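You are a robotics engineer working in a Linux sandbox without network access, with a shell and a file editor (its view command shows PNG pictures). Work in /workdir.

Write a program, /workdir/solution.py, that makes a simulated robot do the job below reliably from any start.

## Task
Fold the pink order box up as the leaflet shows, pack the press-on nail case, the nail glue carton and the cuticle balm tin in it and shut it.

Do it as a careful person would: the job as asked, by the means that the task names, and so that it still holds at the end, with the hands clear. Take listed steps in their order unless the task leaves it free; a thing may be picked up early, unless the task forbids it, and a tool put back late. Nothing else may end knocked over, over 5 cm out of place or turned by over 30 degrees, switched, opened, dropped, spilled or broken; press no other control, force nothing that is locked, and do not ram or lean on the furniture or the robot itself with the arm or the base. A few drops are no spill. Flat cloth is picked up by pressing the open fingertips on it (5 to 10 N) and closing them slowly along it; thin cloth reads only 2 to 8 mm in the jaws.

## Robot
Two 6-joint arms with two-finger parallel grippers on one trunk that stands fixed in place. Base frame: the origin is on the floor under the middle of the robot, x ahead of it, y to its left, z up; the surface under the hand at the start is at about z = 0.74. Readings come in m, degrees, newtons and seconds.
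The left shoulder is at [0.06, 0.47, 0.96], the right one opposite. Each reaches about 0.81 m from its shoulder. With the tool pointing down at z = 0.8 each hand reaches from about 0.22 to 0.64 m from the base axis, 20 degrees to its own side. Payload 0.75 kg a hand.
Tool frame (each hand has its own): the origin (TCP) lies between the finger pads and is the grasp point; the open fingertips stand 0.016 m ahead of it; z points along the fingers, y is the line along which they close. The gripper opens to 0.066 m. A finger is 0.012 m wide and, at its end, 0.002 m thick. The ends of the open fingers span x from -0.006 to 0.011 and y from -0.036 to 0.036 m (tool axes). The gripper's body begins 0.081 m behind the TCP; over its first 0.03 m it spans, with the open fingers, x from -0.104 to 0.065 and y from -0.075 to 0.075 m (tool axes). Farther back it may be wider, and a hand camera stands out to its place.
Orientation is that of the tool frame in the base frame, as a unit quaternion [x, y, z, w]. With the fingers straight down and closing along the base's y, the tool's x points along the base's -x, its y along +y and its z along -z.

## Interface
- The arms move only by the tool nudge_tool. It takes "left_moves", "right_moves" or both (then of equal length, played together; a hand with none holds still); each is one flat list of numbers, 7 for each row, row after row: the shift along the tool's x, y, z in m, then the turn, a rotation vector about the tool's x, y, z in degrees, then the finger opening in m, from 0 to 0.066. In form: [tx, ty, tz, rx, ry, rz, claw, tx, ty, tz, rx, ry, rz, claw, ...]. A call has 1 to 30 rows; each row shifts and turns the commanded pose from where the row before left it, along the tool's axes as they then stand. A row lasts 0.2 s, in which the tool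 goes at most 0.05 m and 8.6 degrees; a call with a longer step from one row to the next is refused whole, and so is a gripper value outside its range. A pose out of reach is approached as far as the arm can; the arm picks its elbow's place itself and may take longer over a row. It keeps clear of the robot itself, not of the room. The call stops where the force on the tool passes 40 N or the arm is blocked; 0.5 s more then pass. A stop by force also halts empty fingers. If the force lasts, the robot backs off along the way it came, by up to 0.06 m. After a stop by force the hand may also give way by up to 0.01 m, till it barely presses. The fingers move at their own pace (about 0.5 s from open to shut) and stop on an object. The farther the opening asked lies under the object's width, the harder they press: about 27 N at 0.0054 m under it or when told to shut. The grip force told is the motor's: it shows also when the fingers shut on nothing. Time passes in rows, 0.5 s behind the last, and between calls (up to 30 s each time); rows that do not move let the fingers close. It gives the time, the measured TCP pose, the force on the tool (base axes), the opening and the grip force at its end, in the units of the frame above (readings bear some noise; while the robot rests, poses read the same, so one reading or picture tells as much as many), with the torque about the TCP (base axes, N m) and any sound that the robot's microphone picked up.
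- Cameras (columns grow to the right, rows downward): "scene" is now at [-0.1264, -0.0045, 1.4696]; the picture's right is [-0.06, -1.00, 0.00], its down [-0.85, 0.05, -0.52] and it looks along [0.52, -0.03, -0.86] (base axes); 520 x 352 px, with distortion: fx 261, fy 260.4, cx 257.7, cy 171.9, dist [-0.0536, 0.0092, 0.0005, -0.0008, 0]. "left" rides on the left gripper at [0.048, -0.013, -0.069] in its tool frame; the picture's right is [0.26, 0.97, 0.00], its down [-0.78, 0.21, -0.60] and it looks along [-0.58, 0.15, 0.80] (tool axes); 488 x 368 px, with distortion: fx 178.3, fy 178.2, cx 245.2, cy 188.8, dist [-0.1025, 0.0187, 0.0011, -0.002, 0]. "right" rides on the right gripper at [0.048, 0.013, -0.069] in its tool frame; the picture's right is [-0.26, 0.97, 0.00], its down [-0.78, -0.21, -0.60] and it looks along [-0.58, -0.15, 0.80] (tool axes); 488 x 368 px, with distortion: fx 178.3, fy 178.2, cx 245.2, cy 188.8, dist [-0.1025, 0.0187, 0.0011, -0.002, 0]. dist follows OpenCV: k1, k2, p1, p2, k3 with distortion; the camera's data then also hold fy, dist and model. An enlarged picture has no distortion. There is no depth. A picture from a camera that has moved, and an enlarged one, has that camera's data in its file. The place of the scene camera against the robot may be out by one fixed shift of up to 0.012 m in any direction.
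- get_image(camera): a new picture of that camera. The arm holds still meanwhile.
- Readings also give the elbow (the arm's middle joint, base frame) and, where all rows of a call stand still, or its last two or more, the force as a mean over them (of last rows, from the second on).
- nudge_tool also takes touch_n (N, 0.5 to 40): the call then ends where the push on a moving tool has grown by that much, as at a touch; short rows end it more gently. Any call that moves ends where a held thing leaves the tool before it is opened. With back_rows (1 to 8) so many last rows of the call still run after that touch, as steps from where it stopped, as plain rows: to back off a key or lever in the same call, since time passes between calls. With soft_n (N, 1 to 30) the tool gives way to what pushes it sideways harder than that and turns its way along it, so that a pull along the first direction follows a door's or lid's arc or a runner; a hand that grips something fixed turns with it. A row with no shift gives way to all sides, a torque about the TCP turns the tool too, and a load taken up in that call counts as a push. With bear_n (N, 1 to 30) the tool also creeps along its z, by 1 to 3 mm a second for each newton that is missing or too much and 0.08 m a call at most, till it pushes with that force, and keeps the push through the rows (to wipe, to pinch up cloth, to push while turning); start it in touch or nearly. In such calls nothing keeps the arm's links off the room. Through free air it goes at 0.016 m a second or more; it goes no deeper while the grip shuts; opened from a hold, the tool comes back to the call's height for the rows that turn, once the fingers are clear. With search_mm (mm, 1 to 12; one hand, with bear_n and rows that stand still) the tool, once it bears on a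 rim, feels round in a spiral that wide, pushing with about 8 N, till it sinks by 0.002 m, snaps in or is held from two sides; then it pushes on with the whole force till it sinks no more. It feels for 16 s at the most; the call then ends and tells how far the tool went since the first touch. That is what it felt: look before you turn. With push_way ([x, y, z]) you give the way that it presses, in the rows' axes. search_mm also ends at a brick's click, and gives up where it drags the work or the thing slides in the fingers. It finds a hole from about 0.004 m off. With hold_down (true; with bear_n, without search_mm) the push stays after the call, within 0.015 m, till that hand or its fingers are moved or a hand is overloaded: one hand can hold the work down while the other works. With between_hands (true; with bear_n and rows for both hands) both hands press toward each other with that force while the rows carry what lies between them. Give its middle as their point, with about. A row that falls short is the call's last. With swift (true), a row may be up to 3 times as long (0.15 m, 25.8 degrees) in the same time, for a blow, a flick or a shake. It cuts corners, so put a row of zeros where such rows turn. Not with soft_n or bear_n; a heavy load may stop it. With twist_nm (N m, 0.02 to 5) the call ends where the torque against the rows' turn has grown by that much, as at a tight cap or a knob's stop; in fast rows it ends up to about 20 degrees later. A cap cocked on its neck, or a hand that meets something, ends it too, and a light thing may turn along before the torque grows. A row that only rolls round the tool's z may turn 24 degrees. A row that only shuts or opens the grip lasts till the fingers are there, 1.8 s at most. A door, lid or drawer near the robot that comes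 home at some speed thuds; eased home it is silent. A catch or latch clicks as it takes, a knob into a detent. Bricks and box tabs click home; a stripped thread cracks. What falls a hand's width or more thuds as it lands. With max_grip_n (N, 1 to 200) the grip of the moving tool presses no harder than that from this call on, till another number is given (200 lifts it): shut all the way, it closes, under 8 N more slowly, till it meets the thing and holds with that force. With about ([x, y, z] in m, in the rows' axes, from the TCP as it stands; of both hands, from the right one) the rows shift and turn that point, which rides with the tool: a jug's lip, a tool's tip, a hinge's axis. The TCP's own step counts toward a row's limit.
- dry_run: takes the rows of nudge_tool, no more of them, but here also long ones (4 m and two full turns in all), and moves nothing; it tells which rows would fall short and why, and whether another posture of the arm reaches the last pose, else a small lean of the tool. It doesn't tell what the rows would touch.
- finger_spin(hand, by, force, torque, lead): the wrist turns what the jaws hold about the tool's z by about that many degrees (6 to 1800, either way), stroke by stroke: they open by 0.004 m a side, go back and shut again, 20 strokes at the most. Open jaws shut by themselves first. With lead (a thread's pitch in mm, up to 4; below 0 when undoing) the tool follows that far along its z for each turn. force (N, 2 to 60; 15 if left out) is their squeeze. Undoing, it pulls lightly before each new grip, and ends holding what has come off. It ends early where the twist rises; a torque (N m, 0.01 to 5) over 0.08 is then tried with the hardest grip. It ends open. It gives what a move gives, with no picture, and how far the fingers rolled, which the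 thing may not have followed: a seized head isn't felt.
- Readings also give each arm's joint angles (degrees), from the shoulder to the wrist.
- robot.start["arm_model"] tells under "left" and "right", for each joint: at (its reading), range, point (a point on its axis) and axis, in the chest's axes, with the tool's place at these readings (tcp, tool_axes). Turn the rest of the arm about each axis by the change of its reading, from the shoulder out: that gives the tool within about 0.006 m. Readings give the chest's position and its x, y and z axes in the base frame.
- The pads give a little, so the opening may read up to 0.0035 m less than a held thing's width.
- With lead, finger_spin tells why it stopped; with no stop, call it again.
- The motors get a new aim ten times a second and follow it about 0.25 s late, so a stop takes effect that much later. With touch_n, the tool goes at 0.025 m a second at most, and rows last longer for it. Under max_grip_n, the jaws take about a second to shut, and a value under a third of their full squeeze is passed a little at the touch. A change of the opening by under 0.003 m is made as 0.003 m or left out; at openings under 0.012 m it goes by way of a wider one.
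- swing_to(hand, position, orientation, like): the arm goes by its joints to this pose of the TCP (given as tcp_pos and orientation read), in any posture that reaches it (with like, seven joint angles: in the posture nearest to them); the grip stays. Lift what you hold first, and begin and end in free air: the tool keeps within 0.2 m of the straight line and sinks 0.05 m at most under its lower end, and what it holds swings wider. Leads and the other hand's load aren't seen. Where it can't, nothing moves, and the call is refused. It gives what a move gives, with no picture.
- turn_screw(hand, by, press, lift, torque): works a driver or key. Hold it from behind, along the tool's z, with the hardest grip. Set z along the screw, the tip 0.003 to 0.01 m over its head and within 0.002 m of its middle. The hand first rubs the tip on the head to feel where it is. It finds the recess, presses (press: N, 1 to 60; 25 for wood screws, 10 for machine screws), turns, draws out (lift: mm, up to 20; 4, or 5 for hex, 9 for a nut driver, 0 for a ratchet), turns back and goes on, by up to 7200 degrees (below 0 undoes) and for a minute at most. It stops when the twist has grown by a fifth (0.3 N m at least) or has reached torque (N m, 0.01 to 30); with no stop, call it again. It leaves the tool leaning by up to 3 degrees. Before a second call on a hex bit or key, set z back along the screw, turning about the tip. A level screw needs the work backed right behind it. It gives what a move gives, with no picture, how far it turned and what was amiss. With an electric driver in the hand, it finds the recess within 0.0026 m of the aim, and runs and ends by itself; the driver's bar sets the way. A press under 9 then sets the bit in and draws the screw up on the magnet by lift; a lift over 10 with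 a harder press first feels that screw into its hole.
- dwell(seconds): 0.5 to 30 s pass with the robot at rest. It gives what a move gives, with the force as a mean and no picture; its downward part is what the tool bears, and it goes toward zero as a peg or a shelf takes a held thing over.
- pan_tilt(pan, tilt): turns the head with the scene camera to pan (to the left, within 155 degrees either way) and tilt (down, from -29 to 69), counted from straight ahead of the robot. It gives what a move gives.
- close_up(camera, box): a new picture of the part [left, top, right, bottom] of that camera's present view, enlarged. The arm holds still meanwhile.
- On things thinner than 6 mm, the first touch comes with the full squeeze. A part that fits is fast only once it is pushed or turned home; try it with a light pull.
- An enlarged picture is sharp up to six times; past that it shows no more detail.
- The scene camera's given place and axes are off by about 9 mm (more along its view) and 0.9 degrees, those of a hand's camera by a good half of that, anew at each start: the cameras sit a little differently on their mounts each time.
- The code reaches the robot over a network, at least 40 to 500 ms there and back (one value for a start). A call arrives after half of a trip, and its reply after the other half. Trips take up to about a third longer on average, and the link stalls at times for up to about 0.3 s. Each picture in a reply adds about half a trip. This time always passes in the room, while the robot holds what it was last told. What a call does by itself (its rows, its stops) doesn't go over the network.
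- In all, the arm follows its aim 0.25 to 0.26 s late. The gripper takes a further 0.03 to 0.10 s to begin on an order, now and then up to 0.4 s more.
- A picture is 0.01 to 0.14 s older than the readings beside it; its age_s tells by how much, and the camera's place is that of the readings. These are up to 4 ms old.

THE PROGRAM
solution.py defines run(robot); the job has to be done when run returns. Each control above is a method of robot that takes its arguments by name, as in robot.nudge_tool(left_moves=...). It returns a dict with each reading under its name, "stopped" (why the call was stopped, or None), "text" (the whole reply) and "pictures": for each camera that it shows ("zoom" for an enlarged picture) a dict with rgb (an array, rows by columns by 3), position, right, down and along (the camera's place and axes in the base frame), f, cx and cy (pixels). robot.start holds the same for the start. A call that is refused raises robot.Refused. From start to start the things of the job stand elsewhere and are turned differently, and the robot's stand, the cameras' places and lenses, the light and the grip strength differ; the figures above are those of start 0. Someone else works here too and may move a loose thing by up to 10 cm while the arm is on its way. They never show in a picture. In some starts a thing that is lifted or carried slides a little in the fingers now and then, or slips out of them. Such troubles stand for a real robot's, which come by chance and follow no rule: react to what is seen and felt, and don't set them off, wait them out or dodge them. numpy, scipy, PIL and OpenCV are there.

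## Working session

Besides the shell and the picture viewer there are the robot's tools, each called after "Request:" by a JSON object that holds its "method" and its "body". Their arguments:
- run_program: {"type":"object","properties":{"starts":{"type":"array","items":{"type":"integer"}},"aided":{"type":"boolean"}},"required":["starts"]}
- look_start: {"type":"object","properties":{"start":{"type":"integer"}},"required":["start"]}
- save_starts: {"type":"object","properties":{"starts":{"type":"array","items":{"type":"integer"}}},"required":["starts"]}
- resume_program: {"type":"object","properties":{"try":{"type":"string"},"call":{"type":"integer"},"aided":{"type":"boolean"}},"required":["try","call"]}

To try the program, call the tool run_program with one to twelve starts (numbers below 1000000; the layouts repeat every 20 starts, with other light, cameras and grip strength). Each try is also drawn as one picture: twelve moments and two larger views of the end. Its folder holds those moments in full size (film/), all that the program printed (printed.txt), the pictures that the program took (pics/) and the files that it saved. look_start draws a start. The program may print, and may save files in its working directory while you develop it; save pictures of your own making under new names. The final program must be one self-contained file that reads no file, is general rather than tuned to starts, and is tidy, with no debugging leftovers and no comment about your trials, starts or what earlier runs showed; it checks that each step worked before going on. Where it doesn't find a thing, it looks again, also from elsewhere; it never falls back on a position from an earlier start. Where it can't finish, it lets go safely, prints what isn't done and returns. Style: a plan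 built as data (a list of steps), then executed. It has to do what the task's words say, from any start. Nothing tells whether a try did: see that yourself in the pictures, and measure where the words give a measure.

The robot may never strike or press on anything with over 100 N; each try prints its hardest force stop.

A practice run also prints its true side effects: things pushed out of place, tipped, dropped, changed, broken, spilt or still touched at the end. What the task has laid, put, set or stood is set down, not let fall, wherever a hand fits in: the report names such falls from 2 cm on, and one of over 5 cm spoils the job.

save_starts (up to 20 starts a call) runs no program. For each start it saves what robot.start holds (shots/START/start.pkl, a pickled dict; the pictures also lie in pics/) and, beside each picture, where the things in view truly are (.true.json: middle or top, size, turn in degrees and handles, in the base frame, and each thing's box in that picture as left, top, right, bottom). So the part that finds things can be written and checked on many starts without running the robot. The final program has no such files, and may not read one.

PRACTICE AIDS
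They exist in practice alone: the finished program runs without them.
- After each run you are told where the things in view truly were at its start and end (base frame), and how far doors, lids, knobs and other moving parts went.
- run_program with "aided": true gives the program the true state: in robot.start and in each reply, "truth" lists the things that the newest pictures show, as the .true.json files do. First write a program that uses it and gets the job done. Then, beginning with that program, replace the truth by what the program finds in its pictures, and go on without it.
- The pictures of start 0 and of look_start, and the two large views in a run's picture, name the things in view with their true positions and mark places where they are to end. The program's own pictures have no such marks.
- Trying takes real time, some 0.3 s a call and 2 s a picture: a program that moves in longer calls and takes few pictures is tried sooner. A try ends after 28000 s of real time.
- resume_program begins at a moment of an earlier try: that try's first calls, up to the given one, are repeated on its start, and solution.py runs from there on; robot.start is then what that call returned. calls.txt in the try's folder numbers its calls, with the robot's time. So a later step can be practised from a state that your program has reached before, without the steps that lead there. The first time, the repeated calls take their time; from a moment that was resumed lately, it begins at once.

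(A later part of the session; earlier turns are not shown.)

```bash
cd /workdir && cat dev/core.py
```

```text
import cv2
import numpy as np
from scipy.ndimage import map_coordinates
from scipy.optimize import least_squares
from scipy.spatial.transform import Rotation

# Lengths are in millimetres and angles in degrees; only the calls to the robot use metres.
TABLE_Z = 740.0
OPEN = 66.0
HANDS = ("left", "right")


class Trouble(Exception):
    """A step could not be done."""


# ---------------------------------------------------------------- geometry

def rot_x(a):
    c, s = np.cos(np.radians(a)), np.sin(np.radians(a))
    return np.array([[1, 0, 0], [0, c, -s], [0, s, c]])


def rot_y(a):
    c, s = np.cos(np.radians(a)), np.sin(np.radians(a))
    return np.array([[c, 0, s], [0, 1, 0], [-s, 0, c]])


def rot_z(a):
    c, s = np.cos(np.radians(a)), np.sin(np.radians(a))
    return np.array([[c, -s, 0], [s, c, 0], [0, 0, 1]])


def rot_vec(v):
    return cv2.Rodrigues(np.radians(np.asarray(v, float)))[0]


def turn_of(R):
    return Rotation.from_matrix(R).as_rotvec(degrees=True)


def pose(p=(0, 0, 0), R=np.eye(3)):
    T = np.eye(4)
    T[:3, :3], T[:3, 3] = R, p
    return T


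def inverse(T):
    return pose(-T[:3, :3].T @ T[:3, 3], T[:3, :3].T)


def carry(T, points):
    """The points as moved by T, or by each of an array of motions."""
    return np.asarray(points, float) @ np.swapaxes(T[..., :3, :3], -1, -2) + (T[:3, 3] if T.ndim == 2 else T[..., None, :3, 3])


def nudged(T, x):
    """T shifted by x[:3] and turned by x[3:], both in its own axes."""
    return T @ pose(x[:3], rot_vec(x[3:6]))


def blend(A, B, t):
    return pose(A[:3, 3] * (1 - t) + B[:3, 3] * t, A[:3, :3] @ rot_vec(t * turn_of(A[:3, :3].T @ B[:3, :3])))


def wrap(a):
    return (a + 180.0) % 360.0 - 180.0


def aim(azimuth, tilt, spin=0.0):
    """Fingers leaning by tilt toward azimuth; at spin 0 the jaws close level and the hand camera is below."""
    return rot_z(azimuth) @ rot_y(180 - tilt) @ rot_z(spin)


# ---------------------------------------------------------------- arms

UPPER_ARM, ELBOW_SET, FOREARM, WRIST_TO_TCP = np.hypot(60.0, 300.0), np.degrees(np.arctan2(60, 300)), 300.0, 199.7
JOINT_LAG = np.array([0.12, 0.55, 0.42, 0.2, 0.17, 0.13])
JOINT_SAG = np.array([0.0, 0.9, 0.45, 0.0, 0.0, 0.0])
JOINT_SPRING = np.array([65.0, 265.0, 227.0, 60.0, 60.0, 30.0])  # N m a radian
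CAMERA_MOUNT = {"left": pose([47.8, -12.7, -69.3], rot_vec([-31.16, -23.98, 72.44])),
                "right": pose([47.8, 12.7, -69.3], rot_vec([-25.67, -33.40, 100.81]))}


class Arm:
    """One arm: its kinematics, the errors of its joint readings and the pose it was last told."""

    def __init__(self, name):
        self.name = name
        self.shoulder = np.array([60.0, 470.0 if name == "left" else -470.0, 960.0])
        self.offset = np.zeros(6)
        self.mount = CAMERA_MOUNT[name]
        self.sag = JOINT_SAG.copy()
        self.lead = np.zeros(6)
        self.push, self.tip = np.zeros(3), np.array([4.0, 0, 15])
        self.q = self.goal = self.told = None
        self.opening = self.gap = OPEN
        self.force = np.zeros(3)

    def links(self, q):
        base = rot_z(q[0])
        elbow = self.shoulder + base @ rot_y(q[1] + ELBOW_SET)[:, 2] * UPPER_ARM
        fore = base @ rot_y(q[1] + q[2])
        wrist = elbow + fore[:, 2] * FOREARM
        R = fore @ rot_z(q[3]) @ rot_y(q[4]) @ rot_z(q[5])
        return elbow, wrist, pose(wrist + R[:, 2] * WRIST_TO_TCP, R)

    def fk(self, q):
        return self.links(q)[2]

    def ik(self, T):
        """Joint angles for one pose or for an array of poses."""
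        x, y, z = np.moveaxis(T[..., :3, 3] - T[..., :3, 2] * WRIST_TO_TCP - self.shoulder, -1, 0)
        bend = np.arccos(np.clip((x * x + y * y + z * z - UPPER_ARM ** 2 - FOREARM ** 2) / (2 * UPPER_ARM * FOREARM), -1, 1))
        up = np.arctan2(np.hypot(x, y), z) - np.arctan2(FOREARM * np.sin(bend), UPPER_ARM + FOREARM * np.cos(bend))
        turn, slope = np.arctan2(y, x)[..., None], (up + bend)[..., None]
        out = np.cos(turn) * T[..., 0, :3] + np.sin(turn) * T[..., 1, :3]
        v = np.cos(turn) * T[..., 1, :3] - np.sin(turn) * T[..., 0, :3]
        u, w = np.cos(slope) * out - np.sin(slope) * T[..., 2, :3], np.sin(slope) * out + np.cos(slope) * T[..., 2, :3]
        q = [turn[..., 0], up, bend, np.arctan2(v[..., 2], u[..., 2]), np.arccos(np.clip(w[..., 2], -1, 1)), np.arctan2(w[..., 1], -w[..., 0])]
        return np.degrees(np.stack(q, -1)) + [0, -ELBOW_SET, ELBOW_SET, 0, 0, 0]

    def wind_up(self, q, push):
        """How far beyond q the joints have to be told to go for the fingertips to press with that force."""
        if not np.any(push):
            return np.zeros(6)
        tips = [carry(self.fk(q + e), self.tip) for e in np.vstack([np.zeros(6), 0.01 * np.eye(6)])]
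        return np.degrees((np.array(tips[1:]) - tips[0]) / 1000 / np.radians(0.01) @ push / JOINT_SPRING)

    def joints_for(self, T):
        """The readings at which the tool truly is at T."""
        return self.ik(T) - self.offset

    @staticmethod
    def slack(q):
        """Degrees left to the nearest joint limit or awkward posture."""
        q = np.moveaxis(q, -1, 0)
        return np.min([68 - q[1], q[1] + 60, (q[2] - 24) / 2, 160 - q[2], 120 - abs(q[3]), q[4] - 12, 122 - q[4], 170 - abs(q[5])], 0)

    @property
    def tool(self):
        """Where the tool truly is."""
        return self.fk(self.q + self.offset)

    @property
    def target(self):
        """Where the tool was last meant to be."""
        return self.fk(self.goal + self.offset)


class Rig:
    """Both arms, moved in joint space with their friction and sag made up for."""

    def __init__(self, robot):
        self.robot = robot
        self.arms = {name: Arm(name) for name in HANDS}
        self.read(robot.start)
        for arm in self.arms.values():
            self.forget_command(arm)

    def read(self, reply):
        self.reply = reply
        for name, arm in self.arms.items():
            R = Rotation.from_quat(reply[name + "_orientation"]).as_matrix()
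            arm.read_pose = pose(np.array(reply[name + "_tcp_pos"]) * 1000, R)
            arm.q = arm.ik(arm.read_pose)
            arm.gap = reply[name + "_opening"] * 1000
            arm.force = np.array(reply[name + "_force"])
            arm.moment = np.array(reply[name + "_moment"])

    @staticmethod
    def forget_command(arm):
        arm.told, arm.goal, arm.lead, arm.push = arm.read_pose, arm.q.copy(), np.zeros(6), np.zeros(3)

    def anchor(self, name):
        """In free air: give the arm its goal as an absolute pose, so that what it was told is known again."""
        arm = self.arms[name]
        T = arm.fk(arm.goal)
        self.read(self.robot.swing_to(hand=name, position=list(T[:3, 3] / 1000), orientation=list(Rotation.from_matrix(T[:3, :3]).as_quat())))
        arm.told, arm.lead, arm.sag, arm.push = T, np.zeros(6), JOINT_SAG.copy(), np.zeros(3)

    def play(self, tracks, rest=0, **options):
        """Run {hand: [(joints, opening, push), ...]}, one row for each; tells whether all rows ran."""
        rows = {}
        for name, track in tracks.items():
            arm, rows[name] = self.arms[name], []
            last = arm.goal
            for q, opening, push in list(track) + [track[-1]] * rest:
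                way = q - last
                arm.lead = np.clip(arm.lead + 8 * way, -JOINT_LAG, JOINT_LAG)
                T = arm.fk(q - arm.sag + arm.lead + arm.wind_up(q, push))
                step = inverse(arm.told) @ T
                rows[name].append([*(step[:3, 3] / 1000), *turn_of(step[:3, :3]), opening / 1000])
                arm.told, last, arm.opening, arm.push = T, q, opening, push
            arm.goal = last
        count = max(len(r) for r in rows.values())
        for name in rows:
            rows[name] += [[0, 0, 0, 0, 0, 0, rows[name][-1][6]]] * (count - len(rows[name]))
        for first in range(0, count, 30):
            moves = {name + "_moves": [float(x) for row in r[first:first + 30] for x in row] for name, r in rows.items()}
            self.read(self.robot.nudge_tool(**moves, **options))
            if self.reply["stopped"] or "short" in self.reply["text"]:
                for arm in self.arms.values():
                    self.forget_command(arm)
                return False
        return True

    def track(self, name, poses, opening=None, speed=150.0, by_joints=False, push=None):
        """Rows that lead through the given true poses at about that speed (mm a second)."""
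        arm = self.arms[name]
        opening = arm.opening if opening is None else opening
        push = arm.push if push is None else np.asarray(push, float)
        track, A, qa = [], arm.target, arm.goal
        for B in poses:
            qb = arm.joints_for(B)
            if arm.slack(qb) < -2:
                raise Trouble(f"the {name} hand cannot reach {B[:3, 3].round()}")
            if by_joints:
                count = np.max(np.abs(qb - qa) / [3, 3, 4, 5, 5, 6]) * 150 / speed
                count = max(count, np.linalg.norm(B[:3, 3] - A[:3, 3]) / (0.2 * speed), np.linalg.norm(turn_of(A[:3, :3].T @ B[:3, :3])) / 5)
            else:
                count = max(np.linalg.norm(B[:3, 3] - A[:3, 3]) / (0.2 * speed), np.linalg.norm(turn_of(A[:3, :3].T @ B[:3, :3])) / 6)
            count = int(np.ceil(max(count, np.linalg.norm(push - arm.push) / 3 / len(poses)) + 1e-6))
            for t in np.arange(1, count + 1) / count:
                track.append(qa + (qb - qa) * t if by_joints else arm.joints_for(blend(A, B, t)))
            A, qa = B, qb
        return [(q, opening, arm.push + (push - arm.push) * (k + 1) / len(track)) for k, q in enumerate(track)]

    def move(self, name, poses, opening=None, speed=150.0, by_joints=False, push=None, rest=0, **options):
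        return self.play({name: self.track(name, poses, opening, speed, by_joints, push)}, rest, **options)

    def grip(self, name, opening, rest=4, **options):
        arm = self.arms[name]
        self.play({name: [(arm.goal, opening, arm.push)]}, rest, **options)
        return arm.gap

    def settle(self, name, tolerance=1.0, tries=4):
        """In free air: trim the command until the tool is where it was meant to be."""
        arm = self.arms[name]
        for _ in range(tries):
            if np.linalg.norm(arm.tool[:3, 3] - arm.target[:3, 3]) < tolerance:
                break
            miss = np.clip(arm.goal - arm.q, -2, 2)
            lead = np.clip(arm.lead + 12 * miss, -JOINT_LAG, JOINT_LAG)
            arm.sag -= 0.8 * miss * (lead * arm.lead > 0)
            arm.lead = lead
            self.play({name: [(arm.goal, arm.opening, arm.push)]}, rest=1)
```

```bash
cd /workdir && cat dev/debug.py
```

```text
# ---- development aids
import pickle, base64, zlib
np.set_printoptions(precision=2, suppress=True, linewidth=170)
class Spy:
    def __init__(self, robot, n=0):
        self._r, self.n, self.start, self.Refused, self.truth = robot, n, robot.start, robot.Refused, {}; self.said = {}
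    def __getattr__(self, name):
        f = getattr(self._r, name)
        def call(**kw):
            r = f(**kw); self.n += 1
            for t in r.get('truth', []) if r.get('pictures') else []: self.truth[t['name']] = dict(t, n=self.n)
            extra = [l for l in r['text'].split('\n') if not l.startswith(('left_', 'right_', 'chest', 'head', 'time_s', 'taken', 'stops so far', 'hardest press')) and 'joints allow' not in l]
            if extra and name not in ('close_up', 'get_image'): print('   #', self.n, extra)
            return r
        return call
    def told(self):
        out = []
        for k, t in self.truth.items():
            if t['n'] != self.n: continue
            if k == 'pink order box':
                v = f"box {t['centre']} {t['yaw']} tilt {t['tilt']}"
                if v != self.said.get(k): out.append(v); self.said[k] = v
            elif 'now' in t and abs(t['now'] - self.said.get(k, 0)) > 0.5: out.append(f"{k[15:]} {t['now']}"); self.said[k] = t['now']
        return '; '.join(out)
def checkpoint(job, label):
    robot = job.rig.robot; job.rig.robot = None; reply = job.rig.reply; job.rig.reply = None
    open(f'ck_{robot.n}.pkl', 'wb').write(pickle.dumps(flat(job)))
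    job.rig.robot = robot; job.rig.reply = reply
    print('CHECKPOINT', label, 'call', robot.n)
def flat(o):
    if type(o).__module__ not in ('builtins', 'numpy') and hasattr(o, '__dict__'): return ('@', type(o).__name__, flat(o.__dict__))
    if isinstance(o, dict): return {k: flat(v) for k, v in o.items()}
    if isinstance(o, list): return [flat(v) for v in o]
    return o
def unflat(o):
    if isinstance(o, tuple) and len(o) == 3 and isinstance(o[0], str) and o[0] == '@':
        x = object.__new__(globals()[o[1]]); x.__dict__.update(unflat(o[2])); return x
    if isinstance(o, dict): return {k: unflat(v) for k, v in o.items()}
    if isinstance(o, list): return [unflat(v) for v in o]
    return o
def restore(robot):
    job = unflat(pickle.loads(zlib.decompress(base64.b64decode(SAVED))))
    job.rig.robot = Spy(robot, SAVED_CALL); job.rig.reply = robot.start
    for a in job.rig.arms.values():
        if not hasattr(a, 'push'): a.push = np.zeros(3)
        if not hasattr(a, 'tip'): a.tip = np.array([4.0, 0, 15])
        if a.sag[2] < 0: a.sag = JOINT_SAG.copy()
    return job
def tipoff(side, o): return np.array([4, side * (o / 2 + 0.6), 15.5])
class X:
    def __init__(s, job): s.job = job; s.rig = job.rig; s.side = {'left': 0, 'right': 0}; s.R = {}
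    def T(s, h, P, R=None, side=None, o=None):
        a = s.rig.arms[h]; o = a.opening if o is None else o
        R = s.R[h] = (inverse(s.job.box) @ a.target)[:3, :3] if R is None else R
        if side == 'low': side = -1 if R[2, 1] > 0 else 1
        if side is not None: s.side[h] = side
        return s.job.box @ pose(np.array(P, float) - R @ tipoff(s.side[h], o), R)
    def tell(s, h, P=None):
        a = s.rig.arms[h]; M = inverse(s.job.box) @ a.tool; B = s.job.box[:3, :3]
        print(h[0], '' if P is None else np.round(P, 1), 'is', carry(M, tipoff(s.side[h], a.gap)).round(1), 'rot', (B.T @ turn_of(a.tool[:3, :3] @ a.target[:3, :3].T)).round(1), 'F', (B.T @ a.force).round(1), 'gap %.1f' % a.gap)
    def hop(s, h, P, R=None, side=None, o=None):
        s.job.hop(h, s.T(h, P, R, side, o), o); s.tell(h, P)
    def go(s, h, P, R=None, side=None, o=None, speed=60, settle=0, quiet=0, F=None, **kw):
        if F is not None: kw['push'] = s.job.box[:3, :3] @ np.array(F, float)
        s.rig.move(h, [s.T(h, P, R, side, o)], o, speed=speed, **kw)
        if settle: s.rig.settle(h)
        if not quiet: s.tell(h, P)
    def see(s, cam='scene', pts=None):
        if cam == 'scene': p = s.job.zoom_on(carry(s.job.box, pts if pts is not None else [(x, y, z) for x in (-130, 130) for y in (-130, 130) for z in (0, 50)]))
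        else: p = s.job.hand_picture(cam)
        print('   SEE', s.rig.robot.n, cam, s.rig.robot.told()); return p

def jac(a, q):
    T = a.fk(q); J = []
    for e in np.eye(6):
        D = a.fk(q + 0.01 * e); J.append(np.r_[(D[:3, 3] - T[:3, 3]) / 1000, np.radians(turn_of(D[:3, :3] @ T[:3, :3].T))] / np.radians(0.01))
    return np.array(J).T
def torques(a): return jac(a, a.q).T @ np.r_[a.force, a.moment]
TRUE_PTS = {'front': ('front wall', (0, -66.6), (0, -90.1)), 'top': ('wall top', (0, -113.6), (0, -117.1)), 'inner': ('inner wall', (0, -120.4), (0, -143.6)),
            'back': ('back wall', (0, 66.6), (0, 90.2)), 'lid': ('lid', (0, 113.7), (0, 175.2)), 'flap': ('lid flap', (0, 236.5), (0, 255.7))}
for _h, _s in (('left', -1), ('right', 1)):
    TRUE_PTS.update({_h + ' side': (_h + ' side', (_s * 81.5, 0), (_s * 105.1, 0)), _h + ' front ear': (_h + ' front ear', (_s * 105.8, -63.2), (_s * 105, -92.5)),
                     _h + ' back ear': (_h + ' back ear', (_s * 105.8, 63.2), (_s * 105, 89.8)), _h + ' wing': (_h + ' lid wing', (_s * 77, 175.3), None)})
def true_state(truth, n=None, angles=None):
    """place (truth frame) and angles from the newest truth"""
    angles = dict(angles or {}); P, W = [], []
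    for k, (nm, piv, cen) in TRUE_PTS.items():
        t = truth.get('pink order box ' + nm)
        if t and (n is None or t['n'] == n): angles[k] = t['now']
    poses = panel_poses(angles)
    for k, (nm, piv, cen) in TRUE_PTS.items():
        t = truth.get('pink order box ' + nm)
        if t and (n is None or t['n'] == n):
            P.append(carry(poses[k], [*piv, 1.5])); W.append(t['pivot'])
            if cen: P.append(carry(poses[k], [*cen, 1.5])); W.append(t['centre'])
    if len(P) < 4: return None, angles
    P, W = np.array(P)[:, :2], np.array(W)[:, :2] * 1000
    p, w = P - P.mean(0), W - W.mean(0)
    yaw = np.degrees(np.arctan2(np.sum(p[:, 0] * w[:, 1] - p[:, 1] * w[:, 0]), np.sum(p * w)))
    return np.r_[W.mean(0) - rot_z(yaw)[:2, :2] @ P.mean(0), yaw], angles
def sync(job):
    r = job.rig.robot; place, job.angles = true_state(r.truth, r.n, job.angles)
    if place is None: return
    if not hasattr(job, 'D'): job.D = job.box @ inverse(on_table(*place)); print('D', job.place - place)
    B = job.D @ on_table(*place); new = np.r_[B[:2, 3], np.degrees(np.arctan2(B[1, 0], B[0, 0]))]
    new[2] = job.place[2] + wrap(new[2] - job.place[2])
    print('   moved', carry(inverse(job.box), B[:3, 3])[:2].round(1), round(new[2] - job.place[2], 1), 'now', new.round(1)); job.place = new
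def AT(job, P, R, side, o):
    return job.box @ pose(np.array(P, float) - R @ lowtip(R, side, o), R)
def lowtip(R, side, o): return np.array([4 - np.clip(R[2, 0] * 100, -5, 5), side * (o / 2 + 0.6), 15.5])
def best_spin(job, h, poses):
    """poses: list of (P, R at spin variant 0 [tool +y from A to B], o); returns flip"""
    a = job.rig.arms[h]; sc = []
    for flip in (0, 1):
        Ts = [AT(job, P, R @ rot_z(180 * flip), 1 if flip else -1, o) for P, R, o in poses]
        sc.append((min(a.slack(a.joints_for(T)) for T in Ts), min(plate_gap(carry(T, hand_points(p[2]))) for T, p in zip(Ts, poses)), min(carry(T, GRIPPER_BODY)[:, 2].min() for T in Ts) - TABLE_Z))
    return int(np.argmax([min(s[0], s[1], s[2] - 20) for s in sc]))
def jaws(heading, roll=0.0, pitch=0.0):
    """tool +y (A to B) along heading, fingers down; roll lifts B"""
    return rot_z(heading) @ rot_y(-roll) @ rot_x(pitch) @ np.array([[0, 1, 0], [1, 0, 0], [0, 0, -1.0]])
class Op:
    def __init__(s, job, h, poses, flip=None):
        s.job, s.h, s.a, s.rig = job, h, job.rig.arms[h], job.rig
        f = best_spin(job, h, poses); s.flip = f if flip is None else flip; s.side = 1 if s.flip else -1
    def T(s, P, R, o): return AT(s.job, P, R @ rot_z(180 * s.flip), s.side, o)
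    def tell(s, tag=''):
        a = s.a; M = inverse(s.job.box) @ a.tool; B = s.job.box[:3, :3]
        s.at = carry(M, lowtip(M, s.side, a.gap))
        if tag: print(' ', tag, s.at.round(1), 'err', (B.T @ (a.tool[:3, 3] - a.target[:3, 3])).round(1), 'F', (B.T @ a.force).round(0), 'gap %.1f' % a.gap)
    def hop(s, P, R, o): s.job.hop(s.h, s.T(P, R, o), o); s.rig.settle(s.h); s.tell()
    def go(s, poses, F=None, speed=60, tag='', settle=0, **kw):
        """poses (P, R, o[, told opening])"""
        a = s.a; track = []; goal, push, op = a.goal, a.push, a.opening
        for k, p in enumerate(poses):
            f = p[3] if len(p) > 3 and np.ndim(p[3]) else F; told = p[-1] if np.ndim(p[-1]) == 0 else p[2]
            t = s.rig.track(s.h, [s.T(*p[:3])], None, speed, push=None if f is None else s.job.box[:3, :3] @ np.array(f, float))
            track += [(q, a.opening + (told - a.opening) * (j + 1) / len(t), f) for j, (q, _, f) in enumerate(t)]
            a.goal, a.opening, a.push = track[-1]
        a.goal, a.push, a.opening = goal, push, op
        a.tip = tipoff(s.side, poses[0][2])
        ok = s.rig.play({s.h: track}, **kw)
        if settle: s.rig.settle(s.h)
        s.tell(tag); return ok
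def look(job, cam='scene', update=True):
    X(job).see(cam, [(x, y, z) for x in (-130, 130) for y in (-170, 280) for z in (0, 50)])
    if update: sync(job)
def drag_flat(job, h, at, heading, places, force=12):
    a = job.rig.arms[h]; R = jaws(heading); P = np.r_[at, 3.0] - 33 * R[:, 1]
    op = Op(job, h, [(P, R, 66)]); op.hop(P + [0, 0, 60], R, 66); op.go([(P + [0, 0, 8], R, 66)], settle=1)
    op.go([(P, R, 66)], F=[0, 0, -force], speed=30, tag='down')
    local = inverse(job.box) @ a.target
    job.rig.move(h, [on_table(*p) @ local for p in places], speed=60, rest=1); job.place = np.array(places[-1], float); op.tell('dragged')
    op.go([(P, R, 66)], F=[0, 0, 0]); op.go([(P + [0, 0, 60], R, 66)])
def pick(job, h, maker, pitches=(0, 8, -8, 15, -15, 22, -22)):
    a = job.rig.arms[h]; best = None
    for pitch in pitches:
        for flip in (0, 1):
            poses = maker(pitch); Ts = [AT(job, P, R @ rot_z(180 * flip), 1 if flip else -1, o) for P, R, o in poses]
            qs = np.array([a.joints_for(T) for T in Ts])
            sc = (min(a.slack(q) for q in qs), min(plate_gap(carry(T, hand_points(p[2]))) for T, p in zip(Ts, poses)) - 10, min(carry(T, GRIPPER_BODY)[:, 2].min() for T in Ts) - TABLE_Z - 15)
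            v = min(*sc, 8) - abs(pitch) * 0.2 - 1e-3 * np.abs(qs[:, 5]).max()
            if best is None or v > best[0]: best = (v, pitch, flip, sc)
    print('   pick', best[1:3], np.round(best[3])); return best[1:3]
def radial(job, h, P):
    d = carry(job.box, P) - job.rig.arms[h].shoulder; return np.degrees(np.arctan2(d[1], d[0])) - job.place[2]
def hold(job, h, at, tilt, force=18, daz=0, spin=0):
    x = X(job); P = np.r_[at, 3.0]; R = aim(radial(job, h, P) + daz, tilt, spin); a = job.rig.arms[h]; a.tip = np.array([4.0, 0, 15])
    job.hop(h, AT(job, P + [0, 0, 70], R, 0, 0), 0.0); job.rig.move(h, [AT(job, P + [0, 0, 8], R, 0, 0)]); job.rig.settle(h)
    job.rig.move(h, [AT(job, P, R, 0, 0)], speed=30, push=[0, 0, -force], rest=1); x.tell(h)
def unhold(job, h, up=70):
    a = job.rig.arms[h]; T = a.target
    job.rig.move(h, [T], push=[0, 0, 0]); job.rig.move(h, [pose([0, 0, up]) @ T])

UP = np.array([0, 0, 1.0])
def cs(a): return np.cos(np.radians(a)), np.sin(np.radians(a))
def away(job, h): job.hop(h, PARK[h], 66.); job.rig.anchor(h)
def carry_box(job, h, sx, places):
    heading = 90 - 90 * sx; lean = 90 - job.angles['left side' if sx < 0 else 'right side']
    mid = np.array([sx * (81.5 + 22 * np.tan(np.radians(lean))), 0, 23.0]); P = lambda o: mid - jaws(heading, -lean)[:, 1] * (o / 2 + 0.6)
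    pitch, flip = pick(job, h, lambda p: [(P(36), jaws(heading, -lean, p), 36)]); R = jaws(heading, -lean, pitch)
    op = Op(job, h, [(P(36), R, 36)], flip); op.hop(P(36) + 60 * UP, R, 36); op.go([(P(36), R, 36)])
    job.rig.grip(h, 0, max_grip_n=200); op.tell('pinch')
    local = pose([0, 0, 3]) @ inverse(job.box) @ op.a.target
    job.rig.move(h, [on_table(*p) @ local for p in [job.place] + places], speed=60, rest=1); job.place = np.array(places[-1], float); job.rig.settle(h)
    job.rig.grip(h, 36); op.go([(P(36) + 60 * UP, R, 36)])
def peek(job, h):
    look(job, h, False); job.angles = true_state(job.rig.robot.truth, job.rig.robot.n, job.angles)[1]
def lift_and_sweep(job, h, name, at, heading, L, k, top, wait, tilt=10, pitches=(0, 8, -8, 15, -15, 22, -22), preload=9):
    u = rot_z(heading)[:, 0]; C = np.r_[at, 1.5]; r = L - 10
    rad = lambda th: u * cs(th)[0] + UP * cs(th)[1]; tan = lambda th: rad(th + 90)
    pitch, flip = pick(job, h, lambda p: [(P, jaws(heading + 180, t, p), o) for P, t, o in ((C + (L + 8) * u, 2.4, 66), (C + r * UP, tilt, 40), (C + r * rad(top), tilt, 36))], pitches)
    J = lambda t: jaws(heading + 180, t, pitch); R = J(2.4); out = C + (L + 5.6) * u - 1.3 * UP
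    op = Op(job, h, [(out, R, 66)], flip); op.hop(out + 60 * UP, R, 66)
    for attempt in range(4):
        op.go([(out + 8 * UP, R, 66)], settle=1)
        op.go([(out, R, 66)], F=-6 * UP, speed=30, rest=1, tag='down'); dz = (op.at - out)[2] * UP
        if job.angles[name] > 4: break
        op.go([(out - 5 * u + dz, R, 58, -preload * u - 2 * UP)], speed=30, rest=3, tag='edge', max_grip_n=200)
        op.go([(C + dz + (L + 0.6) * rad(th) - 1.2 * tan(th), R, 58, -preload * rad(th / 2) + min(th, 14 + 0.4 * (th - 14)) * k / L * tan(th)) for th in (2, 4, 7, 10, 14, 18, 22, 26, 30, 34)], rest=1, tag='lifted'); peek(job, h)
        op.go([(C + dz + (L + 0.6) * rad(th), R, 58, -3 * rad(th)) for th in (26, 18)] + [(C + dz + (L + 6) * rad(15), R, 66, 0 * UP)]); peek(job, h)
    def way(th):
        t = np.interp(th, [20, 70], [2.4, tilt]); psi = min(t + 5.7, 90 - th); edge = C + L * rad(th) - 2 * tan(th); d = min(10, (edge[2] - 1.5) / max(cs(psi)[0], 0.1))
        return edge - d * rad(90 - psi) + dz, J(t), float(np.interp(th, [45, 90], [58, 36]))
    force = lambda th: (8 + 0.4 * th) * k / np.interp(th, [60, 85], [L, r]) * tan(th) - np.interp(th, [30, 60], [7, 0]) * rad(th)
    th0 = job.angles[name]
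    op.go([(*way(th0), -7 * u)], rest=2, tag='under', speed=30)
    op.go([(*way(th), force(th)) for th in np.linspace(th0 + 4, top, 26)], rest=2, tag='swept'); peek(job, h)
    if wait: job.rig.read(job.rig.robot.dwell(seconds=wait)); op.tell('held'); peek(job, h)
    op.go([(*way(th)[:2], 36, 0 * UP) for th in np.arange(top - 10, 0.6 * top - 25, -10)]); op.go([(op.at + 10 * u + 60 * UP, J(tilt), 36)]); peek(job, h)
def fold_ear(job, h, sx, sy, top=160, wait=10, pitches=(0, 8, -8, 15, -15, 22, -22), z=24):
    heading = 90 - 90 * sx; r = 36; C = np.array([sx * 81.5, sy * 63.2, z]); x, y = np.array([sx, 0, 0.]), np.array([0, sy, 0.])
    def way(th, R):
        c, s = cs(th); along, normal = c * y - s * x, s * y + c * x
        depth = (47 - z) / -R[2, 2]; pts = np.array([(4 + a * (5 + 0.31 * d), -(b * (1.4 + 0.31 * d) + 0.1 * d - 0.6), -d) for a in (-1, 1) for b in (0, 1) for d in (0, depth)]) - lowtip(R, -1, 0) * [1, 0, 0]
        P = C + r * along + normal * (1.5 + np.max(-(pts @ R.T) @ normal))
        return P, R, float(np.clip(83 + np.interp(th, [60, 100], [12, 0]) - P @ x, 0, 66))
    pitch, flip = pick(job, h, lambda p: [way(th, jaws(heading, 0, p)) for th in (0, 90, top)], pitches); R = jaws(heading, 0, pitch)
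    start = way(0, R)[0] + 18 * x
    op = Op(job, h, [(start, R, 0)], flip); op.hop(start + 55 * UP, R, 0); op.go([(start, R, 0)])
    op.go([way(th, R) for th in np.arange(0, 101, 8)], tag='100', max_grip_n=200); look(job, h, False)
    op.go([way(th, R) for th in np.linspace(105, top, 10)], tag='top', rest=2); look(job, h, False)
    if wait: job.rig.robot.dwell(seconds=wait)
    op.go([way(th, R) for th in np.linspace(top - 10, 75, 9)]); P, _, o = way(75, R); op.go([(P + 4 * y + 55 * UP, R, o)])
def run_poses(job, h, poses, speed=60, tag='', settle=0, **kw):
    """poses: (T in box frame, opening[, force in box frame])"""
    rig = job.rig; a = rig.arms[h]; track = []; goal, push, op = a.goal, a.push, a.opening; B = job.box[:3, :3]
    for p in poses:
        t = rig.track(h, [job.box @ p[0]], None, speed, push=B @ np.array(p[2], float) if len(p) > 2 else None)
        track += [(q, a.opening + (p[1] - a.opening) * (j + 1) / len(t), f) for j, (q, _, f) in enumerate(t)]
        a.goal, a.opening, a.push = track[-1]
    a.goal, a.push, a.opening = goal, push, op
    ok = rig.play({h: track}, **kw)
    if settle: rig.settle(h)
    if tag: print(' ', tag, 'err', (B.T @ (a.tool[:3, 3] - a.target[:3, 3])).round(1), 'rot', (B.T @ turn_of(a.tool[:3, :3] @ a.target[:3, :3].T)).round(1), 'F', (B.T @ a.force).round(0), 'gap %.1f' % a.gap)
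    return ok
def score(job, h, Ts, o=30):
    a = job.rig.arms[h]; Ts = [job.box @ T for T in Ts]; qs = np.array([a.joints_for(T) for T in Ts])
    jump = np.abs(np.diff(qs, axis=0)).max() if len(qs) > 1 else 0
    return (min(a.slack(q) for q in qs) - 99 * (jump > 120), min(plate_gap(carry(T, hand_points(o))) for T in Ts))
GRIPPER_BODY = hand_points(0)[hand_points(0)[:, 2] < -60]
def raised_points(angles):
    poses = panel_poses(angles); pts = np.vstack([carry(poses[n], edge_samples(n, 10, 'c-')[0] - [0, 0, 1.5]) for n in CREASES if len(edge_samples(n, 10, 'c-')[0])])
    return pts[pts[:, 2] > 8]
def choose_hold(job, h, work, spots, states=None):
    """work: [(T in box frame, opening)] of the other hand"""
    a = job.rig.arms[h]; V = [(s, az, t, sp) for s in spots for t in (0, 10, 18, 25, 32, 38) for az in (range(0, 360, 20) if t else [0]) for sp in range(0, 360, 30)]
    Ts = np.array([pose(np.r_[s, 3.] - R @ TIP, R) for s, az, t, sp in V for R in [aim(az, t, sp)]])
    W = job.box @ Ts; slack = a.slack(a.joints_for(W)); ok = slack > 2; Ts, W, slack = Ts[ok], W[ok], slack[ok]; V = [v for v, k in zip(V, ok) if k]
    if not len(V): raise Trouble('no hold')
    other = shut_hand_gap(Ts, np.vstack([carry(T, hand_points(o, 30)) for T, o in work]))
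    walls = shut_hand_gap(Ts, np.vstack([raised_points(dict(job.angles, **s)) for s in (states or [{}])] + [[(0, 0, 999)]]))
    plate = plate_gap(carry(W, hand_points(0))); low = carry(Ts, GRIPPER_BODY)[..., 2].min(1)
    m = np.stack([2 * slack, other - 5, walls * 1.5, plate - 5, low - 10], 1); v = np.minimum(m.min(1), 25) + 0.05 * np.minimum(m, 40).sum(1) - 0.1 * np.array([x[2] for x in V])
    k = v.argmax(); print('   hold', V[k], 'slack,other,walls,plate,low', np.array([slack[k], other[k], walls[k], plate[k], low[k]]).round()); return Ts[k], v[k]
def hold_at(job, h, T, force=18):
    a = job.rig.arms[h]; a.tip = TIP; up = lambda d: pose([0, 0, d]) @ T
    job.hop(h, job.box @ up(70), 0.0); run_poses(job, h, [(up(8), 0)], speed=120, settle=1); run_poses(job, h, [(T, 0, (0, 0, -force))], speed=30, rest=1, tag='hold')
def ear_pose(sx, sy, phi, flip, up=0, s=82, r=40, z=33):
    side = 'left' if sx < 0 else 'right'; name = f"{side} {'front' if sy < 0 else 'back'} ear"
    zt = np.array([-sx, 0, 0.]); yt = np.array([0, 0, 1 - 2. * flip]); R = np.stack([np.cross(yt, zt), yt, zt], 1)
    return panel_poses({side + ' side': s, name: phi})[name] @ pose(np.array([sx * (81.5 + z + up), sy * (63.2 + r), 1.5]) - R @ [4, 0, 15], R)

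def twist_ear(job, h, sx, sy, spots, top=158, wait=10):
    g = 'left' if h == 'right' else 'right'; side = 'left' if sx < 0 else 'right'; name = f"{side} {'front' if sy < 0 else 'back'} ear"
    at = lambda p, f, up=0, s=min(87, job.angles[side + ' side']): ear_pose(sx, sy, p, f, up, s); p0, s0 = job.angles[name], job.angles[side + ' side']
    sc = [score(job, h, [at(p, f) for p in np.linspace(p0, top, 8)], 20) for f in (0, 1)]; print(name, np.round(sc))
    f = int(np.argmax([min(s[0], s[1], 15) for s in sc]))
    hold_at(job, g, choose_hold(job, g, [(at(p, f, u), 20) for p in np.linspace(p0, top, 9) for u in (0, 45)], spots)[0])
    job.rig.arms[h].tip = np.array([4., 0, 15])
    job.hop(h, job.box @ at(p0, f, 50, s0), 20.); run_poses(job, h, [(at(p0, f, 0, s0), 20)], settle=1)
    job.rig.grip(h, 0, max_grip_n=200)
    run_poses(job, h, [(at(p, f), 0) for p in np.arange(p0, top + 1, 5.5)], tag='top', rest=1)
    if wait: job.rig.robot.dwell(seconds=wait)
    run_poses(job, h, [(at(p, f), 0) for p in np.linspace(top - 5, 90, 12)]); job.rig.grip(h, 20); run_poses(job, h, [(at(90, f, 45), 20)])
    unhold(job, g); away(job, h); away(job, g); look(job)
def tip_pose(P, R, o, flip):
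    """P: tip of the finger on the -y side of R"""
    R = R @ rot_z(180 * flip); return pose(np.array(P, float) - R @ lowtip(R, 1 if flip else -1, o), R)
def choose_work(job, h, maker, pitches=(0, 8, -8, 15, -15, 22, -22)):
    best = None
    for pitch in pitches:
        for flip in (0, 1):
            W = [(tip_pose(*p[:3], flip), p[2]) for p in maker(pitch)]; a = job.rig.arms[h]
            Ts = job.box @ np.array([w[0] for w in W]); qs = a.joints_for(Ts)
            sc = (a.slack(qs).min() - 99 * (np.abs(np.diff(qs, axis=0)).max() > 120), min(plate_gap(carry(T, hand_points(w[1]))) for T, w in zip(Ts, W)))
            v = min(sc[0], sc[1], 10) - abs(pitch) * 0.2 - 1e-3 * np.abs(qs[:, 5]).max()
            if best is None or v > best[0]: best = (v, pitch, flip, sc, W)
    print('   work', best[1:3], np.round(best[3])); return best[1], best[2], best[4]
def go(job, h, flip, poses, **kw):
    job.rig.arms[h].tip = tipoff(1 if flip else -1, poses[0][2])
    return run_poses(job, h, [(tip_pose(*p[:3], flip), *p[2:]) for p in poses], **kw)
def tip_now(job, h, flip):
    a = job.rig.arms[h]; M = inverse(job.box) @ a.tool; return carry(M, lowtip(M, 1 if flip else -1, a.gap))
def friction_lift(job, h, flip, C, u, L, k, R, preload, top=34, release=True):
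    rad = lambda th: u * cs(th)[0] + UP * cs(th)[1]; tan = lambda th: rad(th + 90); out = C + (L + 5.6) * u - 1.3 * UP
    go(job, h, flip, [(out + 8 * UP, R, 66)], settle=1)
    go(job, h, flip, [(out, R, 66, -6 * UP)], speed=30, rest=1, tag='down'); dz = (tip_now(job, h, flip) - out)[2] * UP
    go(job, h, flip, [(out - 5 * u + dz, R, 58, -preload * u - 2 * UP)], speed=30, rest=3, tag='edge', max_grip_n=200)
    go(job, h, flip, [(C + dz + (L + 0.6) * rad(th) - 1.2 * tan(th), R, 58, -preload * rad(th / 2) + min(th, 14 + 0.4 * (th - 14)) * k / L * tan(th)) for th in (1, 2, 4, 6, *np.arange(9, top + 1, 3.))], rest=1, tag='lifted'); peek(job, h)
    if not release: return dz
    go(job, h, flip, [(C + dz + (L + 0.6) * rad(th), R, 58, -3 * rad(th)) for th in (0.8 * top, 0.55 * top)] + [(C + dz + (L + 6) * rad(0.45 * top), R, 66, 0 * UP)]); peek(job, h)
    return dz
def fold_panel(job, h, name, at, heading, L, k, top, wait, spots, tilt=10, preload=8, finish=True):
    g = 'left' if h == 'right' else 'right'
    u = rot_z(heading)[:, 0]; C = np.r_[at, 1.5]; r = L - 10; rad = lambda th: u * cs(th)[0] + UP * cs(th)[1]; tan = lambda th: rad(th + 90)
    def way(th, pitch, dz=0):
        t = np.interp(th, [20, 70], [2.4, tilt]); psi = min(t + 5.7, 90 - th); edge = C + L * rad(th) - 2 * tan(th); d = min(10, (edge[2] - 1.5) / max(cs(psi)[0], 0.1))
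        return edge - d * rad(90 - psi) + dz, jaws(heading + 180, t, pitch), float(np.interp(th, [45, 90], [58, 36]))
    out = C + (L + 5.6) * u - 1.3 * UP
    p, f, W = choose_work(job, h, lambda p: [(out, jaws(heading + 180, 2.4, p), 66)] + [way(th, p) for th in np.linspace(20, top, 7)])
    hold_at(job, g, choose_hold(job, g, W + [(pose([0, 0, 50]) @ T, o) for T, o in W[::3]], spots, [{name: a} for a in (0, 90, 120, top)])[0])
    R = jaws(heading + 180, 2.4, p); th0 = job.angles[name]; dz = 0
    job.hop(h, job.box @ tip_pose((out if th0 < 20 else way(th0 - 12, p)[0]) + 60 * UP, R, 66, f), 66.)
    for attempt in range(4):
        if job.angles[name] > 6: break
        dz = friction_lift(job, h, f, C, u, L, k, R, preload, 38)
    th0 = job.angles[name]
    if th0 < 6: raise Trouble('no lift')
    force = lambda th: (8 + 0.4 * th) * k / np.interp(th, [60, 85], [L, r]) * tan(th) - np.interp(th, [30, 60], [4, 0]) * rad(th)
    go(job, h, f, [(out + 2.5 * UP + dz, R, 66) if th0 < 20 else way(th0 - 12, p)], settle=1)
    go(job, h, f, [(*way(th, p, dz), force(th) * (th > th0) - 3 * u * (th == th0 < 20)) for th in np.linspace(th0, top, 26)], rest=2, tag='swept', max_grip_n=200); peek(job, h)
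    if wait: job.rig.read(job.rig.robot.dwell(seconds=wait)); peek(job, h)
    go(job, h, f, [(*way(th, p)[:2], 36, 0 * UP) for th in np.arange(top - 10, 0.6 * top - 25, -10)]); P, R, o = way(0.6 * top - 25, p); go(job, h, f, [(P + 10 * u + 60 * UP, R, 36)])
    unhold(job, g); away(job, h); away(job, g); look(job)
def front(job):
    h='left'; x0=0.
    u=np.array([0,-1.,0]); C=np.array([x0,-66.6,1.5]); L=97.2
    def W(rows,p): return [(np.array([x0,r[0],r[1]]),jaws(90,r[2],p),r[3],np.array([0,*(r[4:] or (0,0))],float)) for r in rows]
    curl=[(-161,3,2.4,66,4,0),(-155,13,5,66,4,1),(-147,25,8,66,4,1),(-137,37,8,66,3,1),(-122,48,5,66,2,1),(-105,55,2.4,66,2,0),(-92,52,2.4,66,2,-1),(-85,46,2.4,66,1,-1)]
    back=[(-100,58,2.4,66),(-135,55,10,66),(-130,20,18,66),(-122,4,18,66)]
    sweep=[(-114,4,18,66,4,0),(-111,9,18,66,4,4),(-106,16,21,66,4,5),(-100,23,24,66,4,5),(-92,29,27,66,5,4),(-84,34,30,66,6,3),(-76,37,33,66,7,1),(-68.1,39,36,66,8,-1)]
    roll=[(-68.1,z,r,o,f,g) for z,r,o,f,g in ((39,36,43,8,-1),(30,32,42,8,-4),(28,20,39,7,-6),(27,8,36,5,-7),(24,2,31,3,-7),(20,0,24,2,-6),(16,0,16,0,-5),(14.5,0,9,0,-3))]
    p,f,Ws=choose_work(job,h,lambda p:W([(-170,0,2.4,66)]+curl+back+sweep+roll,p))
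    hold_at(job,'right',choose_hold(job,'right',Ws,[(x,y) for x in (-50,0,50) for y in (20,35)])[0])
    R=jaws(90,2.4,p); out=C+(L+5.6)*u
    job.hop(h,job.box@tip_pose(out+60*UP,R,66,f),66.)
    for k in range(3):
        friction_lift(job,h,f,np.array([x0,-114,1.5]),u,49.8,4,R,7,42)
        if job.angles['top']>6: break
    go(job,h,f,[(out+3*UP,R,66)],settle=1)
    go(job,h,f,W(curl[:6],p),tag='c1'); peek(job,h)
    if job.angles['top']<20: return
    go(job,h,f,W(curl[6:],p),tag='c2',rest=1); peek(job,h)
    job.rig.robot.dwell(seconds=10)
    go(job,h,f,W(back,p),settle=1); peek(job,h)
    a=job.rig.arms['right']; job.rig.move('right',[a.target],push=job.box[:3,:3]@[0,-5,-18])
    checkpoint(job,'curled')
    go(job,h,f,W(sweep[:4],p),tag='s1',speed=40); peek(job,h)
    go(job,h,f,W(sweep[4:],p),tag='s2',speed=40,rest=2); peek(job,h)
    checkpoint(job,'front up')
    for i,j in ((0,1),(1,2),(2,4),(4,6),(6,8)):
        go(job,h,f,W(roll[i:j],p),tag=f'r{j}',speed=30,rest=2); peek(job,h)
    job.rig.grip(h,0); print(job.rig.arms[h].gap); peek(job,h)
    job.rig.grip(h,30); peek(job,h)
    checkpoint(job,'rolled')
```

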